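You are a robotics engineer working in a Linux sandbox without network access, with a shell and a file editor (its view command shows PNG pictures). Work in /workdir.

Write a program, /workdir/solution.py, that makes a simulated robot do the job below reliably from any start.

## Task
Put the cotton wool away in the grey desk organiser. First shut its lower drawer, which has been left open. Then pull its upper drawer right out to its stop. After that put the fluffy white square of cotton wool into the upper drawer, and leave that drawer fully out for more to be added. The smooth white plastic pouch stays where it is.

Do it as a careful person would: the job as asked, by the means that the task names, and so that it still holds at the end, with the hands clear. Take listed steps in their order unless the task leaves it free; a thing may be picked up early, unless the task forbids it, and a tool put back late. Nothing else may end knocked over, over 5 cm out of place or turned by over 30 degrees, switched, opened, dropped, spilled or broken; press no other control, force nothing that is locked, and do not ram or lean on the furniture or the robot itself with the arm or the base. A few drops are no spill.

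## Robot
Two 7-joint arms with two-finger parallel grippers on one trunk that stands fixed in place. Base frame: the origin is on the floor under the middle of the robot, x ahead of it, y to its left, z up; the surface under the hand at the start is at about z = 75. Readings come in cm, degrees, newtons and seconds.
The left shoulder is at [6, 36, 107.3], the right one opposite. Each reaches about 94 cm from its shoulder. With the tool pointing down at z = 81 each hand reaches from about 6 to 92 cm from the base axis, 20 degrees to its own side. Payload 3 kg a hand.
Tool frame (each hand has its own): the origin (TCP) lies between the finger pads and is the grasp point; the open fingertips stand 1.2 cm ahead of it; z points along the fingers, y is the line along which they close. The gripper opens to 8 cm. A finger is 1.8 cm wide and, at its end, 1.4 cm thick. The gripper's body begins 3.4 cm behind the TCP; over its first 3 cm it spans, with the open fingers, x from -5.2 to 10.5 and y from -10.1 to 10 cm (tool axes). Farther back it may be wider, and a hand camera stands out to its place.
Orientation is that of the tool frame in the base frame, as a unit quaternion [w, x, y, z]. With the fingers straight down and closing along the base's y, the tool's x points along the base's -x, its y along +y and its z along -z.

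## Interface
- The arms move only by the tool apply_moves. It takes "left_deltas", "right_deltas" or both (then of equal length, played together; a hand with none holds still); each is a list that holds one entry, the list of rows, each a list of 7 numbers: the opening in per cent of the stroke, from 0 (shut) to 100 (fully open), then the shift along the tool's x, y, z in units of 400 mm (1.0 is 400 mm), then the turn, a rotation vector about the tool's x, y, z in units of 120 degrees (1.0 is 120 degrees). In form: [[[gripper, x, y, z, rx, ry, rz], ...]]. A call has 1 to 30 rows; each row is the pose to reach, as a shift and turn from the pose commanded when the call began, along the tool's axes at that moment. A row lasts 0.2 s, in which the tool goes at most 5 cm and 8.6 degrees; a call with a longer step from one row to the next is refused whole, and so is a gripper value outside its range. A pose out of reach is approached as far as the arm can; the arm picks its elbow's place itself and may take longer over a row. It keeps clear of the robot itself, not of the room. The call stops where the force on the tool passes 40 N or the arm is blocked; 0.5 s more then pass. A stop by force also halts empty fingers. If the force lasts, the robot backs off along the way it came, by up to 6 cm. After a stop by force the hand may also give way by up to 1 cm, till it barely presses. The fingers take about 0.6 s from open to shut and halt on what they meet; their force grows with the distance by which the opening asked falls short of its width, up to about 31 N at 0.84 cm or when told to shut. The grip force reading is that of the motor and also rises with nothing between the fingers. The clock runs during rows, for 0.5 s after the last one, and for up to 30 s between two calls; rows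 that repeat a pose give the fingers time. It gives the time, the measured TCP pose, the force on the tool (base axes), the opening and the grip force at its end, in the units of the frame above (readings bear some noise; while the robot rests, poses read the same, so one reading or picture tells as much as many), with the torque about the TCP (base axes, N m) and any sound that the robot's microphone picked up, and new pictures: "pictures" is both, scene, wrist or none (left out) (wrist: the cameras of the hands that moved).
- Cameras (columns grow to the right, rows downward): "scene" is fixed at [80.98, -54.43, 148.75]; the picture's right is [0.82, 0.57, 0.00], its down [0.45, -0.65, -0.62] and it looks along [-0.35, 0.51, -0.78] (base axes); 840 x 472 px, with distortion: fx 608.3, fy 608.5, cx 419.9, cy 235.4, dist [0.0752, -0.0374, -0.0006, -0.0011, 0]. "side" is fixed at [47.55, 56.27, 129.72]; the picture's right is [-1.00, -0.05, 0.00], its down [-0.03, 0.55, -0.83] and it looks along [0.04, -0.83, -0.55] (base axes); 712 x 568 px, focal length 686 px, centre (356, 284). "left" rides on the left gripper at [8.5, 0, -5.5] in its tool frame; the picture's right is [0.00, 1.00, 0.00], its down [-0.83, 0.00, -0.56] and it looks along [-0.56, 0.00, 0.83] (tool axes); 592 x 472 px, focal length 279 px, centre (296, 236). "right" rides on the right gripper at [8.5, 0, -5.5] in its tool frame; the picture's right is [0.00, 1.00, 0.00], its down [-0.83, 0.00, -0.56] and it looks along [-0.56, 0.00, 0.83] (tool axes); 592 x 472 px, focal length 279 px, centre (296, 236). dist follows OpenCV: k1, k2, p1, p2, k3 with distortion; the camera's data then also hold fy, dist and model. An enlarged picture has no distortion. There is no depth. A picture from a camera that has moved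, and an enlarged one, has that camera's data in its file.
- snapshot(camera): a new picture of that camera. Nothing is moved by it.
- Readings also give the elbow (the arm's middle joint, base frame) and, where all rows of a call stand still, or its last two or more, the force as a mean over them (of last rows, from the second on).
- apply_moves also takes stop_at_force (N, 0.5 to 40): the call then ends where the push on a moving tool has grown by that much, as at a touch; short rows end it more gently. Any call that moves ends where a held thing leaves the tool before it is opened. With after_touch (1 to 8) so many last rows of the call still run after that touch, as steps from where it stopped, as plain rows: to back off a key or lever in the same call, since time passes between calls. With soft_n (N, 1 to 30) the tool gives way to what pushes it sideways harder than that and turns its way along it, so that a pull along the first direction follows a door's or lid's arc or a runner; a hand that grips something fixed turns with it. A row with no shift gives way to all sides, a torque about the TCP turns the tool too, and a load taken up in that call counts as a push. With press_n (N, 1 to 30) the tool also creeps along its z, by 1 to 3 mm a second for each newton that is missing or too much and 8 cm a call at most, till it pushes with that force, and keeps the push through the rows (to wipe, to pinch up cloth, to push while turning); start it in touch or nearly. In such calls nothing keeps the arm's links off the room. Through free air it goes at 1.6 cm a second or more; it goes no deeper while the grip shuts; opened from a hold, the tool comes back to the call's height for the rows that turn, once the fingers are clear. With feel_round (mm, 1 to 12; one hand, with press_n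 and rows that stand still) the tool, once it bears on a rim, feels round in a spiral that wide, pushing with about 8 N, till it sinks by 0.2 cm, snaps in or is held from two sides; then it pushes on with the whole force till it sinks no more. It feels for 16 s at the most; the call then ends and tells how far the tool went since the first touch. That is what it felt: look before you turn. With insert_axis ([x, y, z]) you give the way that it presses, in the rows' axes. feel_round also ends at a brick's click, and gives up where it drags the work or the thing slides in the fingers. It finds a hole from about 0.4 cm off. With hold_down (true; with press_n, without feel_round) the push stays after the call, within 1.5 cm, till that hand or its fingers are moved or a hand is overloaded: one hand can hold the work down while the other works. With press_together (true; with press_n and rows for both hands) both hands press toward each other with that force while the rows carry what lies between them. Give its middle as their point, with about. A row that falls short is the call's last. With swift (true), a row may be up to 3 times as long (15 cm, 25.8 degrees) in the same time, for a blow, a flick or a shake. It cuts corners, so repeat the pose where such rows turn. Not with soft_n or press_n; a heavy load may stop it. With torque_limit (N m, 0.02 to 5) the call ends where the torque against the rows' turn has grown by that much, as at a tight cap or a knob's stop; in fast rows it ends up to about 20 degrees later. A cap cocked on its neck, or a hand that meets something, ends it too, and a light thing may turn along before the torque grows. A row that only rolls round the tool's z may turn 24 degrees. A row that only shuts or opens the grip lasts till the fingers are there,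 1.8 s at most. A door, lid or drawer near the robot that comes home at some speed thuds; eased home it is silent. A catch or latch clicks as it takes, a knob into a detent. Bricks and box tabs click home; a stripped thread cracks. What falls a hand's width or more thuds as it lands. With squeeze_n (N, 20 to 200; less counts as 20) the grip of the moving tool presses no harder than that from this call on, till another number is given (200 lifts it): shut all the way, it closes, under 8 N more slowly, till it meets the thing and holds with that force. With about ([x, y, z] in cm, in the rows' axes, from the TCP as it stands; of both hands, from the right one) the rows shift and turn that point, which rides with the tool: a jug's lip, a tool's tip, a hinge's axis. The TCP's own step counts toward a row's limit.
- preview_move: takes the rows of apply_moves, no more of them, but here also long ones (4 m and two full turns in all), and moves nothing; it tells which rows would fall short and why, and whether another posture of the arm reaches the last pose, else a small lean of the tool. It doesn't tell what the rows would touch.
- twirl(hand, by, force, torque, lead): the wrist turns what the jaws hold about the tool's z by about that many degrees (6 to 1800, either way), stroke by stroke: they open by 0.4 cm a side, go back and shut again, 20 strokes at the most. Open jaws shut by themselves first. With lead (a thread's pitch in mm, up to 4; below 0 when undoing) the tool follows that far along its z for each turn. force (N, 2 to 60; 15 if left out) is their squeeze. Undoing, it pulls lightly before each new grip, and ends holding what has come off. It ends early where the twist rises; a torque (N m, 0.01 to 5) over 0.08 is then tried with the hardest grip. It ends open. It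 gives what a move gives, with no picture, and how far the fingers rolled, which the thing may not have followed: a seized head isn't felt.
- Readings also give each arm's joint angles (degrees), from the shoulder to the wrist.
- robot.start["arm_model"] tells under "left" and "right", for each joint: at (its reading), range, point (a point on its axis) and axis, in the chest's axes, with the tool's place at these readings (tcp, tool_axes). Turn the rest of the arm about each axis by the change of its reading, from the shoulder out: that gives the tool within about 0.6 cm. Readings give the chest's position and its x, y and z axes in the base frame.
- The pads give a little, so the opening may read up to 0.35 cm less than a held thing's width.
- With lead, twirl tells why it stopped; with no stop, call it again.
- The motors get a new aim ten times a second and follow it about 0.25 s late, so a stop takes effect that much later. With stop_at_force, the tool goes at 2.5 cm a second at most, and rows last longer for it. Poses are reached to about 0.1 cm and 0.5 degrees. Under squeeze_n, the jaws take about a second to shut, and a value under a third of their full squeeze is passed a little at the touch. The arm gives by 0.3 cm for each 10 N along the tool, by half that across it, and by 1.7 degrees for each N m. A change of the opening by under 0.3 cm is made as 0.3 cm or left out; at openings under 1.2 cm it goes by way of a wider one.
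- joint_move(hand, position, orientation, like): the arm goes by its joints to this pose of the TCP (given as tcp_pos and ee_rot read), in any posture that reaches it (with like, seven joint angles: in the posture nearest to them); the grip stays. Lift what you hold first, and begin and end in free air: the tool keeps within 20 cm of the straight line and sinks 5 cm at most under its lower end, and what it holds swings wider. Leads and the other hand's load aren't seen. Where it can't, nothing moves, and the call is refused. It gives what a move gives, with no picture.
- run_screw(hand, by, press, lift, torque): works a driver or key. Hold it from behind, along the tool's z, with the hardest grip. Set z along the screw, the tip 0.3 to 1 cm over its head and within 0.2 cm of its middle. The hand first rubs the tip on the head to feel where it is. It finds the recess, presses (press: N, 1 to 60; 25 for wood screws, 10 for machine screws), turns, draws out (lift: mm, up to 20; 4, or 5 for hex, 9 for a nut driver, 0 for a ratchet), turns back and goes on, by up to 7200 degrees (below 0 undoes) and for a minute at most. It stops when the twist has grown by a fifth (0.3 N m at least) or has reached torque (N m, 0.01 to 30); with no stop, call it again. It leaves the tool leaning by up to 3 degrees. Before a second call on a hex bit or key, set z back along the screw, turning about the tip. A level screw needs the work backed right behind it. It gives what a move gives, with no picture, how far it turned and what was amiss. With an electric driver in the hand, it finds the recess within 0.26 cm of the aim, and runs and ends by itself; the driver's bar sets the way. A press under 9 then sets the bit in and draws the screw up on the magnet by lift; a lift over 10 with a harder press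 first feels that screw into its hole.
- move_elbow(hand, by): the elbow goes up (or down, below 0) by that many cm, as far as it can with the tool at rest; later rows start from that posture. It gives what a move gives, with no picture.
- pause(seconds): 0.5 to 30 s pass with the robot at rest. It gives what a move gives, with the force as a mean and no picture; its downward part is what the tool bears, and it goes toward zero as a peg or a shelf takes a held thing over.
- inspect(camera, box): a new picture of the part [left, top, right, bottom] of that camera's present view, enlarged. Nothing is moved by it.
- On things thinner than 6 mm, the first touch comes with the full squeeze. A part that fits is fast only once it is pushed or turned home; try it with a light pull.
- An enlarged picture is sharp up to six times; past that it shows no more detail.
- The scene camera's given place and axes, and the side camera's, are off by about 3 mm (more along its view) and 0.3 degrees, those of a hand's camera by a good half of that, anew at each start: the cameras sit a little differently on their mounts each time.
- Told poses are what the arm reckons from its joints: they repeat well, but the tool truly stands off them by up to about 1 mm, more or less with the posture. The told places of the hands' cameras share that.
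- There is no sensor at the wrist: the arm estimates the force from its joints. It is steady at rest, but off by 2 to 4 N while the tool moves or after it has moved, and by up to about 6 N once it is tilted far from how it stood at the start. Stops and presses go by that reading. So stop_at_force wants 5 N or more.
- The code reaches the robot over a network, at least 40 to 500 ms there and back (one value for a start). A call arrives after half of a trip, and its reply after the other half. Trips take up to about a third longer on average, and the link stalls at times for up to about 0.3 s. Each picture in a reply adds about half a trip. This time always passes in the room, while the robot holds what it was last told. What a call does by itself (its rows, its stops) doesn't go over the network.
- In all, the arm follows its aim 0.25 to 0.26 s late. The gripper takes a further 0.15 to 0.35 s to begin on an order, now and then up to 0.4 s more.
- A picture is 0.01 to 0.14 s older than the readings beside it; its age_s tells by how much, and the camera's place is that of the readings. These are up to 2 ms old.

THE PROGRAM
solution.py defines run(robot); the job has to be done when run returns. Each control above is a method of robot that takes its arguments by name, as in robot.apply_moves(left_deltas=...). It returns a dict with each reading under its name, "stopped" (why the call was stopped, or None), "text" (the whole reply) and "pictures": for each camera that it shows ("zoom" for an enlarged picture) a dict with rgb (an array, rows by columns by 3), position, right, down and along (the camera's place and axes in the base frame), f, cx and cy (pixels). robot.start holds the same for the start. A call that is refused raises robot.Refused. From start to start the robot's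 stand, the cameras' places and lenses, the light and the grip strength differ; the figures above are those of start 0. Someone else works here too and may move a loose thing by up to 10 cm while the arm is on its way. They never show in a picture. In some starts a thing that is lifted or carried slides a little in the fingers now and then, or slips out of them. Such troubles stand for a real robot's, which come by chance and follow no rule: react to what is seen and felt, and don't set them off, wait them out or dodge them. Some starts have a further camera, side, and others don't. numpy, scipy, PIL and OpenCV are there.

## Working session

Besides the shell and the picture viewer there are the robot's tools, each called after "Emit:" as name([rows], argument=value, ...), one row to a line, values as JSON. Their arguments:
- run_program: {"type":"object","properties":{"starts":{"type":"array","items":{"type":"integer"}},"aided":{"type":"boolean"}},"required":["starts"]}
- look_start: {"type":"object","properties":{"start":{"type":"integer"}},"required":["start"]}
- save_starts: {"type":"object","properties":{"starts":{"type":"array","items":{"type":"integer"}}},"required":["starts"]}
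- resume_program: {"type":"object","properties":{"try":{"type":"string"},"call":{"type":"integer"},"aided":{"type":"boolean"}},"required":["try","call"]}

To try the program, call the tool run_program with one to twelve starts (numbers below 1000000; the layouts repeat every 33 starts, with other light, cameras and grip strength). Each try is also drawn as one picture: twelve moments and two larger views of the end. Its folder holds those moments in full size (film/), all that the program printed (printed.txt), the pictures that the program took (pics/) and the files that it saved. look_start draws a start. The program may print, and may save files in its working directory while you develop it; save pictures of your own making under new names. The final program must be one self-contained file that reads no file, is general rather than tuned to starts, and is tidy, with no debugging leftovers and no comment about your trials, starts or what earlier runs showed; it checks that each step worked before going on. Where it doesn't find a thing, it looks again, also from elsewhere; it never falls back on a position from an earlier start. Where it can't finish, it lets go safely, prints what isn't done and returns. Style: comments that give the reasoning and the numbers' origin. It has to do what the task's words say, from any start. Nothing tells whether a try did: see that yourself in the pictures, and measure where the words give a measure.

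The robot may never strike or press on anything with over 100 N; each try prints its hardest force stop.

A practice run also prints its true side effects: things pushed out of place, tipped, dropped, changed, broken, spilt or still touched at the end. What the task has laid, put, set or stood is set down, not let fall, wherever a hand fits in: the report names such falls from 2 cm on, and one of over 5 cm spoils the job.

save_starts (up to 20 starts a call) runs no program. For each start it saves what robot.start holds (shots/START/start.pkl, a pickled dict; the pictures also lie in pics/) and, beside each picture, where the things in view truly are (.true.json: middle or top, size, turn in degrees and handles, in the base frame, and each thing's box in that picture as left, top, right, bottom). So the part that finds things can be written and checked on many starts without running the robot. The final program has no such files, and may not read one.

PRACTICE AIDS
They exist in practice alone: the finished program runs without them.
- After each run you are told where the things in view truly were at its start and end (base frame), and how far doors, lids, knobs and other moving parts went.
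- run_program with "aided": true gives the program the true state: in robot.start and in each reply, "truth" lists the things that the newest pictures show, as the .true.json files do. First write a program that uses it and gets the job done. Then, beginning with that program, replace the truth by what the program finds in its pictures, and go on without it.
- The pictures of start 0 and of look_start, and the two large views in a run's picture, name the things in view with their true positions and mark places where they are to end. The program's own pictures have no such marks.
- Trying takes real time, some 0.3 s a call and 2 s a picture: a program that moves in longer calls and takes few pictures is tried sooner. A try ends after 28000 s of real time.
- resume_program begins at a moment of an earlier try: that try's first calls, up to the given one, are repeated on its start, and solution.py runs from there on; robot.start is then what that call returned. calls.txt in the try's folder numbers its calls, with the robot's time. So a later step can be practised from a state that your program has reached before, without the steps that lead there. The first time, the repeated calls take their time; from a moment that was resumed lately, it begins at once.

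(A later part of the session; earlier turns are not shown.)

View /workdir/dev/m.png

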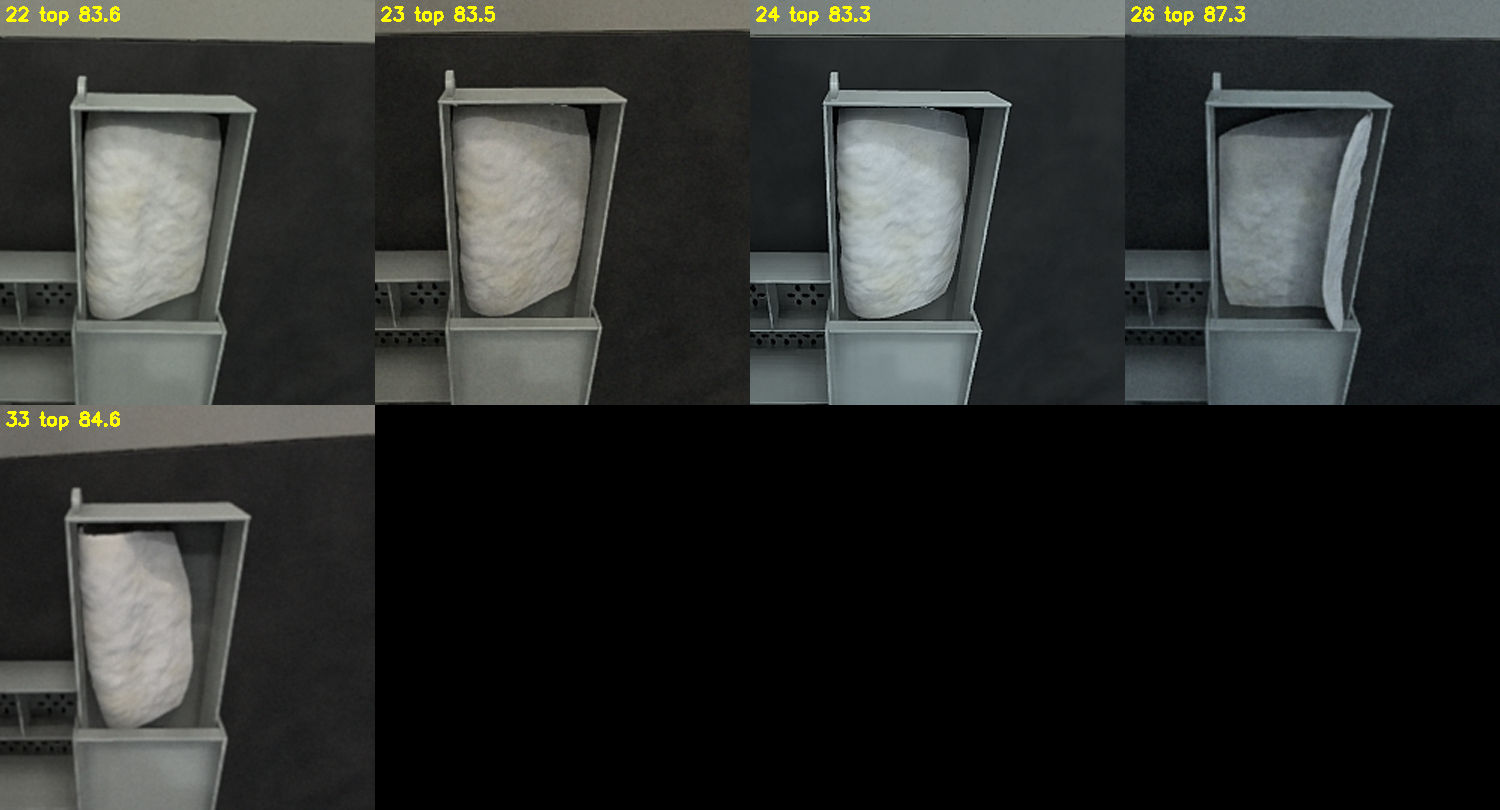

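Emit:
run_program(starts=[100023,100038,100040,100044,100046,100049,100051,100052,100053,100055])

```text
start 100023: the program ran to its end; ended at 136 s after 64 calls; force stops 0; side effects: none; picture: runs/027_start100023/film.png
truly, at the start (base frame, cm): lower organiser drawer middle [67.3, -17.7, 76.7], slid to 9.0 (shut 0.0, open 13.0); upper organiser drawer middle [73.3, -17.3, 81.7], slid to 3.0 (shut 0.0, open 13.0); cotton wool middle [45.7, -1.8, 75.5], its own corners [[39.3, 4.3, 75.2], [40.0, -8.7, 75.3], [52.3, -8.1, 75.2], [51.5, 5.1, 75.2]], 100% lying open; upper organiser drawer inside top [73.4, -17.3, 80.6], turned -87.0 degrees; clear tape middle [62.5, 12.5, 75.9]; white plastic pouch middle [62.2, 19.2, 75.6]; desk organiser middle [77.1, -25.3, 80.5], turned -87.0 degrees
truly, at the end (base frame, cm): lower organiser drawer middle [76.3, -17.1, 76.7], slid to 0.0 (shut 0.0, open 13.0); upper organiser drawer middle [63.3, -17.8, 81.7], slid to 13.0 (shut 0.0, open 13.0); cotton wool middle [62.5, -18.2, 81.8], its own corners [[56.4, -15.0, 80.8], [56.1, -17.7, 81.0], [68.3, -16.0, 80.9], [68.5, -14.2, 80.9]], 58% lying open; upper organiser drawer inside top [63.4, -17.8, 80.6], turned -87.0 degrees; desk organiser middle [77.1, -25.2, 80.5], turned -87.0 degrees; white plastic pouch middle [62.2, 19.2, 75.6]; clear tape middle [62.5, 12.5, 75.9]
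truly, parts that move: lower organiser drawer slides from 0 (shut) to 130 (open) mm: 90 at the start, -0 to 90 on the way, 0 at the end; upper organiser drawer slides from 0 (shut) to 130 (open) mm: 30 at the start, 30 to 130 on the way, 130 at the end

start 100038: the program ran to its end; ended at 122 s after 64 calls; force stops 0; side effects: none; picture: runs/027_start100038/film.png
truly, at the start (base frame, cm): lower organiser drawer middle [63.8, -19.7, 76.7], slid to 9.0 (shut 0.0, open 13.0); upper organiser drawer middle [69.8, -19.5, 81.7], slid to 3.0 (shut 0.0, open 13.0); cotton wool middle [42.8, -3.1, 75.5], its own corners [[36.6, 3.2, 75.2], [36.8, -9.8, 75.3], [49.1, -9.6, 75.2], [48.8, 3.6, 75.2]], 100% lying open; upper organiser drawer inside top [69.9, -19.5, 80.6], turned -89.0 degrees; clear tape middle [60.0, 10.7, 75.9]; white plastic pouch middle [60.0, 17.4, 75.6]; desk organiser middle [73.3, -27.6, 80.5], turned -89.0 degrees
truly, at the end (base frame, cm): lower organiser drawer middle [72.9, -19.4, 76.7], slid to 0.0 (shut 0.0, open 13.0); upper organiser drawer middle [59.9, -19.7, 81.7], slid to 13.0 (shut 0.0, open 13.0); cotton wool middle [59.1, -20.1, 81.8], its own corners [[53.0, -16.7, 80.9], [52.8, -19.3, 81.0], [65.0, -18.4, 80.9], [65.1, -16.2, 80.9]], 59% lying open; upper organiser drawer inside top [60.0, -19.7, 80.6], turned -89.0 degrees; desk organiser middle [73.4, -27.6, 80.5], turned -89.0 degrees; white plastic pouch middle [60.0, 17.4, 75.6]; clear tape middle [60.0, 10.7, 75.9]
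truly, parts that move: lower organiser drawer slides from 0 (shut) to 130 (open) mm: 90 at the start, -0 to 90 on the way, 0 at the end; upper organiser drawer slides from 0 (shut) to 130 (open) mm: 30 at the start, 30 to 130 on the way, 130 at the end

start 100040: the program ran to its end; ended at 120 s after 64 calls; force stops 0; side effects: none; picture: runs/027_start100040/film.png
truly, at the start (base frame, cm): lower organiser drawer middle [66.5, -15.2, 76.7], slid to 9.0 (shut 0.0, open 13.0); upper organiser drawer middle [72.5, -14.8, 81.7], slid to 3.0 (shut 0.0, open 13.0); cotton wool middle [44.8, 0.4, 75.5], its own corners [[38.3, 6.4, 75.2], [39.1, -6.6, 75.3], [51.4, -5.8, 75.2], [50.5, 7.4, 75.2]], 100% lying open; clear tape middle [61.4, 14.9, 75.9]; white plastic pouch middle [61.0, 21.6, 75.6]; desk organiser middle [76.4, -22.7, 80.5], turned -86.0 degrees
truly, at the end (base frame, cm): lower organiser drawer middle [75.6, -14.5, 76.7], slid to 0.0 (shut 0.0, open 13.0); upper organiser drawer middle [62.6, -15.4, 81.7], slid to 13.0 (shut 0.0, open 13.0); cotton wool middle [61.8, -15.7, 81.9], its own corners [[55.6, -12.6, 80.9], [55.4, -15.3, 81.1], [67.7, -13.8, 81.1], [67.6, -11.6, 80.9]], 58% lying open; upper organiser drawer inside top [62.7, -15.4, 80.6], turned -86.0 degrees; desk organiser middle [76.5, -22.6, 80.5], turned -86.0 degrees; white plastic pouch middle [61.0, 21.6, 75.6]; clear tape middle [61.4, 14.9, 75.9]
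truly, parts that move: lower organiser drawer slides from 0 (shut) to 130 (open) mm: 90 at the start, -0 to 90 on the way, 0 at the end; upper organiser drawer slides from 0 (shut) to 130 (open) mm: 30 at the start, 30 to 130 on the way, 130 at the end

start 100044: the program ran to its end; ended at 124 s after 64 calls; force stops 0; side effects: none; picture: runs/027_start100044/film.png
truly, at the start (base frame, cm): lower organiser drawer middle [63.5, -18.5, 76.7], slid to 9.0 (shut 0.0, open 13.0); upper organiser drawer middle [69.5, -18.4, 81.7], slid to 3.0 (shut 0.0, open 13.0); cotton wool middle [42.7, -1.6, 75.5], its own corners [[36.5, 4.8, 75.2], [36.6, -8.3, 75.3], [48.9, -8.2, 75.2], [48.7, 5.0, 75.2]], 100% lying open; upper organiser drawer inside top [69.6, -18.4, 80.6], turned -89.0 degrees; clear tape middle [60.1, 11.9, 75.9]; white plastic pouch middle [60.1, 18.6, 75.6]; desk organiser middle [72.9, -26.5, 80.5], turned -89.0 degrees
truly, at the end (base frame, cm): lower organiser drawer middle [72.6, -18.4, 76.7], slid to 0.0 (shut 0.0, open 13.0); upper organiser drawer middle [59.6, -18.4, 81.7], slid to 13.0 (shut 0.0, open 13.0); cotton wool middle [58.7, -18.7, 81.8], its own corners [[52.5, -15.5, 81.0], [52.4, -17.6, 81.0], [64.7, -16.8, 80.9], [64.6, -14.8, 80.9]], 57% lying open; upper organiser drawer inside top [59.6, -18.4, 80.6], turned -90.0 degrees; desk organiser middle [72.9, -26.5, 80.5], turned -90.0 degrees; white plastic pouch middle [60.1, 18.6, 75.6]; clear tape middle [60.1, 11.9, 75.9]
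truly, parts that move: lower organiser drawer slides from 0 (shut) to 130 (open) mm: 90 at the start, -0 to 90 on the way, 0 at the end; upper organiser drawer slides from 0 (shut) to 130 (open) mm: 30 at the start, 30 to 130 on the way, 130 at the end

start 100046: the program ran to its end; ended at 124 s after 64 calls; force stops 0; side effects: none; picture: runs/027_start100046/film.png
truly, at the start (base frame, cm): lower organiser drawer middle [67.6, -19.2, 76.7], slid to 9.0 (shut 0.0, open 13.0); upper organiser drawer middle [73.6, -19.7, 81.7], slid to 3.0 (shut 0.0, open 13.0); cotton wool middle [48.5, -0.5, 75.5], its own corners [[43.0, 6.5, 75.2], [41.9, -6.5, 75.3], [54.1, -7.6, 75.2], [55.2, 5.5, 75.2]], 100% lying open; upper organiser drawer inside top [73.7, -19.7, 80.6], turned -95.0 degrees; clear tape middle [67.2, 11.4, 75.9]; white plastic pouch middle [67.8, 18.0, 75.6]; desk organiser middle [76.2, -28.1, 80.5], turned -95.0 degrees
truly, at the end (base frame, cm): lower organiser drawer middle [76.7, -20.0, 76.7], slid to 0.0 (shut 0.0, open 13.0); upper organiser drawer middle [63.7, -18.8, 81.7], slid to 13.0 (shut 0.0, open 13.0); cotton wool middle [62.9, -19.0, 81.8], its own corners [[57.2, -15.0, 80.9], [56.7, -17.5, 81.0], [69.0, -18.0, 80.9], [69.3, -15.9, 80.9]], 59% lying open; upper organiser drawer inside top [63.8, -18.8, 80.6], turned -95.0 degrees; desk organiser middle [76.3, -28.1, 80.5], turned -95.0 degrees; white plastic pouch middle [67.8, 18.0, 75.6]; clear tape middle [67.2, 11.4, 75.9]
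truly, parts that move: lower organiser drawer slides from 0 (shut) to 130 (open) mm: 90 at the start, -0 to 90 on the way, 0 at the end; upper organiser drawer slides from 0 (shut) to 130 (open) mm: 30 at the start, 30 to 130 on the way, 130 at the end

start 100049: the program ran to its end; ended at 124 s after 64 calls; force stops 0; side effects: none; picture: runs/027_start100049/film.png
truly, at the start (base frame, cm): lower organiser drawer middle [62.6, -19.8, 76.7], slid to 9.0 (shut 0.0, open 13.0); upper organiser drawer middle [68.6, -20.1, 81.7], slid to 3.0 (shut 0.0, open 13.0); cotton wool middle [42.9, -1.6, 75.5], its own corners [[37.3, 5.2, 75.2], [36.4, -7.8, 75.3], [48.7, -8.6, 75.2], [49.5, 4.6, 75.2]], 100% lying open; upper organiser drawer inside top [68.6, -20.1, 80.6], turned -93.0 degrees; desk organiser middle [71.4, -28.5, 80.5], turned -93.0 degrees; clear tape middle [61.2, 10.8, 75.9]; white plastic pouch middle [61.7, 17.4, 75.6]
truly, at the end (base frame, cm): lower organiser drawer middle [71.6, -20.2, 76.7], slid to 0.0 (shut 0.0, open 13.0); upper organiser drawer middle [58.7, -19.4, 81.7], slid to 13.0 (shut 0.0, open 13.0); cotton wool middle [57.8, -19.7, 81.9], its own corners [[52.2, -15.6, 80.8], [51.5, -18.6, 81.1], [63.8, -18.6, 80.9], [64.2, -16.3, 80.9]], 58% lying open; upper organiser drawer inside top [58.8, -19.4, 80.6], turned -94.0 degrees; desk organiser middle [71.5, -28.3, 80.5], turned -94.0 degrees; white plastic pouch middle [61.7, 17.4, 75.6]; clear tape middle [61.2, 10.8, 75.9]
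truly, parts that move: lower organiser drawer slides from 0 (shut) to 130 (open) mm: 90 at the start, -0 to 90 on the way, 0 at the end; upper organiser drawer slides from 0 (shut) to 130 (open) mm: 30 at the start, 30 to 130 on the way, 130 at the end

start 100051: the program ran to its end; ended at 129 s after 64 calls; force stops 0; side effects: none; picture: runs/027_start100051/film.png
truly, at the start (base frame, cm): lower organiser drawer middle [65.3, -17.1, 76.7], slid to 9.0 (shut 0.0, open 13.0); upper organiser drawer middle [71.3, -17.4, 81.7], slid to 3.0 (shut 0.0, open 13.0); cotton wool middle [45.5, 1.0, 75.5], its own corners [[39.8, 7.8, 75.2], [39.1, -5.3, 75.3], [51.4, -6.0, 75.2], [52.0, 7.2, 75.2]], 100% lying open; upper organiser drawer inside top [71.4, -17.3, 80.6], turned -93.0 degrees; clear tape middle [63.8, 13.5, 75.9]; white plastic pouch middle [64.2, 20.1, 75.6]; desk organiser middle [74.2, -25.6, 80.5], turned -93.0 degrees
truly, at the end (base frame, cm): lower organiser drawer middle [74.3, -17.4, 76.7], slid to 0.0 (shut 0.0, open 13.0); upper organiser drawer middle [61.3, -16.7, 81.7], slid to 13.0 (shut 0.0, open 13.0); cotton wool middle [60.4, -17.0, 81.8], its own corners [[54.6, -13.3, 80.9], [54.1, -15.9, 81.0], [66.4, -15.4, 80.9], [66.6, -13.5, 80.9]], 56% lying open; upper organiser drawer inside top [61.4, -16.7, 80.6], turned -93.0 degrees; desk organiser middle [74.2, -25.6, 80.5], turned -93.0 degrees; white plastic pouch middle [64.2, 20.1, 75.6]; clear tape middle [63.8, 13.5, 75.9]
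truly, parts that move: lower organiser drawer slides from 0 (shut) to 130 (open) mm: 90 at the start, -0 to 90 on the way, 0 at the end; upper organiser drawer slides from 0 (shut) to 130 (open) mm: 30 at the start, 30 to 130 on the way, 130 at the end

start 100052: the program ran to its end; ended at 126 s after 64 calls; force stops 0; side effects: none; picture: runs/027_start100052/film.png
truly, at the start (base frame, cm): lower organiser drawer middle [64.8, -23.9, 76.7], slid to 9.0 (shut 0.0, open 13.0); upper organiser drawer middle [70.8, -24.3, 81.7], slid to 3.0 (shut 0.0, open 13.0); cotton wool middle [45.2, -5.6, 75.5], its own corners [[39.6, 1.2, 75.2], [38.7, -11.8, 75.3], [51.0, -12.6, 75.2], [51.7, 0.6, 75.2]], 100% lying open; upper organiser drawer inside top [70.9, -24.3, 80.6], turned -94.0 degrees; clear tape middle [63.6, 6.7, 75.9]; white plastic pouch middle [64.1, 13.3, 75.6]; desk organiser middle [73.6, -32.6, 80.5], turned -94.0 degrees
truly, at the end (base frame, cm): lower organiser drawer middle [73.8, -24.4, 76.7], slid to 0.0 (shut 0.0, open 13.0); upper organiser drawer middle [60.8, -23.6, 81.7], slid to 13.0 (shut 0.0, open 13.0); cotton wool middle [59.9, -23.8, 81.9], its own corners [[54.2, -19.9, 80.9], [53.6, -22.6, 81.1], [65.9, -22.6, 81.1], [66.2, -20.4, 80.9]], 56% lying open; upper organiser drawer inside top [60.9, -23.5, 80.6], turned -94.0 degrees; desk organiser middle [73.5, -32.6, 80.5], turned -94.0 degrees; white plastic pouch middle [64.1, 13.3, 75.6]; clear tape middle [63.6, 6.7, 75.9]
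truly, parts that move: lower organiser drawer slides from 0 (shut) to 130 (open) mm: 90 at the start, -0 to 90 on the way, 0 at the end; upper organiser drawer slides from 0 (shut) to 130 (open) mm: 30 at the start, 30 to 130 on the way, 130 at the end

start 100053: the program ran to its end; ended at 122 s after 64 calls; force stops 0; side effects: none; picture: runs/027_start100053/film.png
truly, at the start (base frame, cm): lower organiser drawer middle [63.5, -16.8, 76.7], slid to 9.0 (shut 0.0, open 13.0); upper organiser drawer middle [69.5, -16.6, 81.7], slid to 3.0 (shut 0.0, open 13.0); cotton wool middle [42.4, -0.3, 75.5], its own corners [[36.2, 6.0, 75.2], [36.4, -7.0, 75.3], [48.8, -6.8, 75.2], [48.4, 6.4, 75.2]], 100% lying open; upper organiser drawer inside top [69.6, -16.6, 80.6], turned -89.0 degrees; clear tape middle [59.6, 13.6, 75.9]; white plastic pouch middle [59.5, 20.2, 75.6]; desk organiser middle [73.0, -24.7, 80.5], turned -89.0 degrees
truly, at the end (base frame, cm): lower organiser drawer middle [72.5, -16.5, 76.7], slid to 0.0 (shut 0.0, open 13.0); upper organiser drawer middle [59.5, -16.8, 81.7], slid to 13.0 (shut 0.0, open 13.0); cotton wool middle [58.6, -17.0, 81.9], its own corners [[52.5, -14.0, 80.9], [52.2, -16.4, 81.0], [64.4, -14.7, 80.9], [64.5, -13.0, 80.9]], 56% lying open; upper organiser drawer inside top [59.6, -16.7, 80.6], turned -89.0 degrees; desk organiser middle [73.0, -24.6, 80.5], turned -89.0 degrees; white plastic pouch middle [59.5, 20.2, 75.6]; clear tape middle [59.6, 13.6, 75.9]
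truly, parts that move: lower organiser drawer slides from 0 (shut) to 130 (open) mm: 90 at the start, -0 to 90 on the way, 0 at the end; upper organiser drawer slides from 0 (shut) to 130 (open) mm: 30 at the start, 30 to 130 on the way, 130 at the end

start 100055: the program ran to its end; ended at 127 s after 64 calls; force stops 0; side effects: none; picture: runs/027_start100055/film.png
truly, at the start (base frame, cm): lower organiser drawer middle [68.5, -17.5, 76.7], slid to 9.0 (shut 0.0, open 13.0); upper organiser drawer middle [74.5, -17.0, 81.7], slid to 3.0 (shut 0.0, open 13.0); cotton wool middle [46.7, -2.0, 75.5], its own corners [[40.2, 4.1, 75.2], [41.1, -9.0, 75.3], [53.3, -8.2, 75.2], [52.3, 5.0, 75.2]], 100% lying open; upper organiser drawer inside top [74.6, -17.0, 80.6], turned -86.0 degrees; clear tape middle [63.2, 12.6, 75.9]; white plastic pouch middle [62.8, 19.3, 75.6]; desk organiser middle [78.4, -24.9, 80.5], turned -86.0 degrees
truly, at the end (base frame, cm): lower organiser drawer middle [77.5, -16.8, 76.7], slid to 0.0 (shut 0.0, open 13.0); upper organiser drawer middle [64.6, -17.6, 81.7], slid to 13.0 (shut 0.0, open 13.0); cotton wool middle [63.7, -18.1, 81.8], its own corners [[57.4, -14.6, 80.8], [57.5, -18.1, 81.0], [69.7, -16.7, 80.9], [69.3, -13.6, 80.8]], 61% lying open; upper organiser drawer inside top [64.7, -17.6, 80.6], turned -86.0 degrees; desk organiser middle [78.4, -24.9, 80.5], turned -86.0 degrees; white plastic pouch middle [62.8, 19.3, 75.6]; clear tape middle [63.2, 12.6, 75.9]
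truly, parts that move: lower organiser drawer slides from 0 (shut) to 130 (open) mm: 90 at the start, -0 to 90 on the way, 0 at the end; upper organiser drawer slides from 0 (shut) to 130 (open) mm: 30 at the start, 30 to 130 on the way, 130 at the end
```

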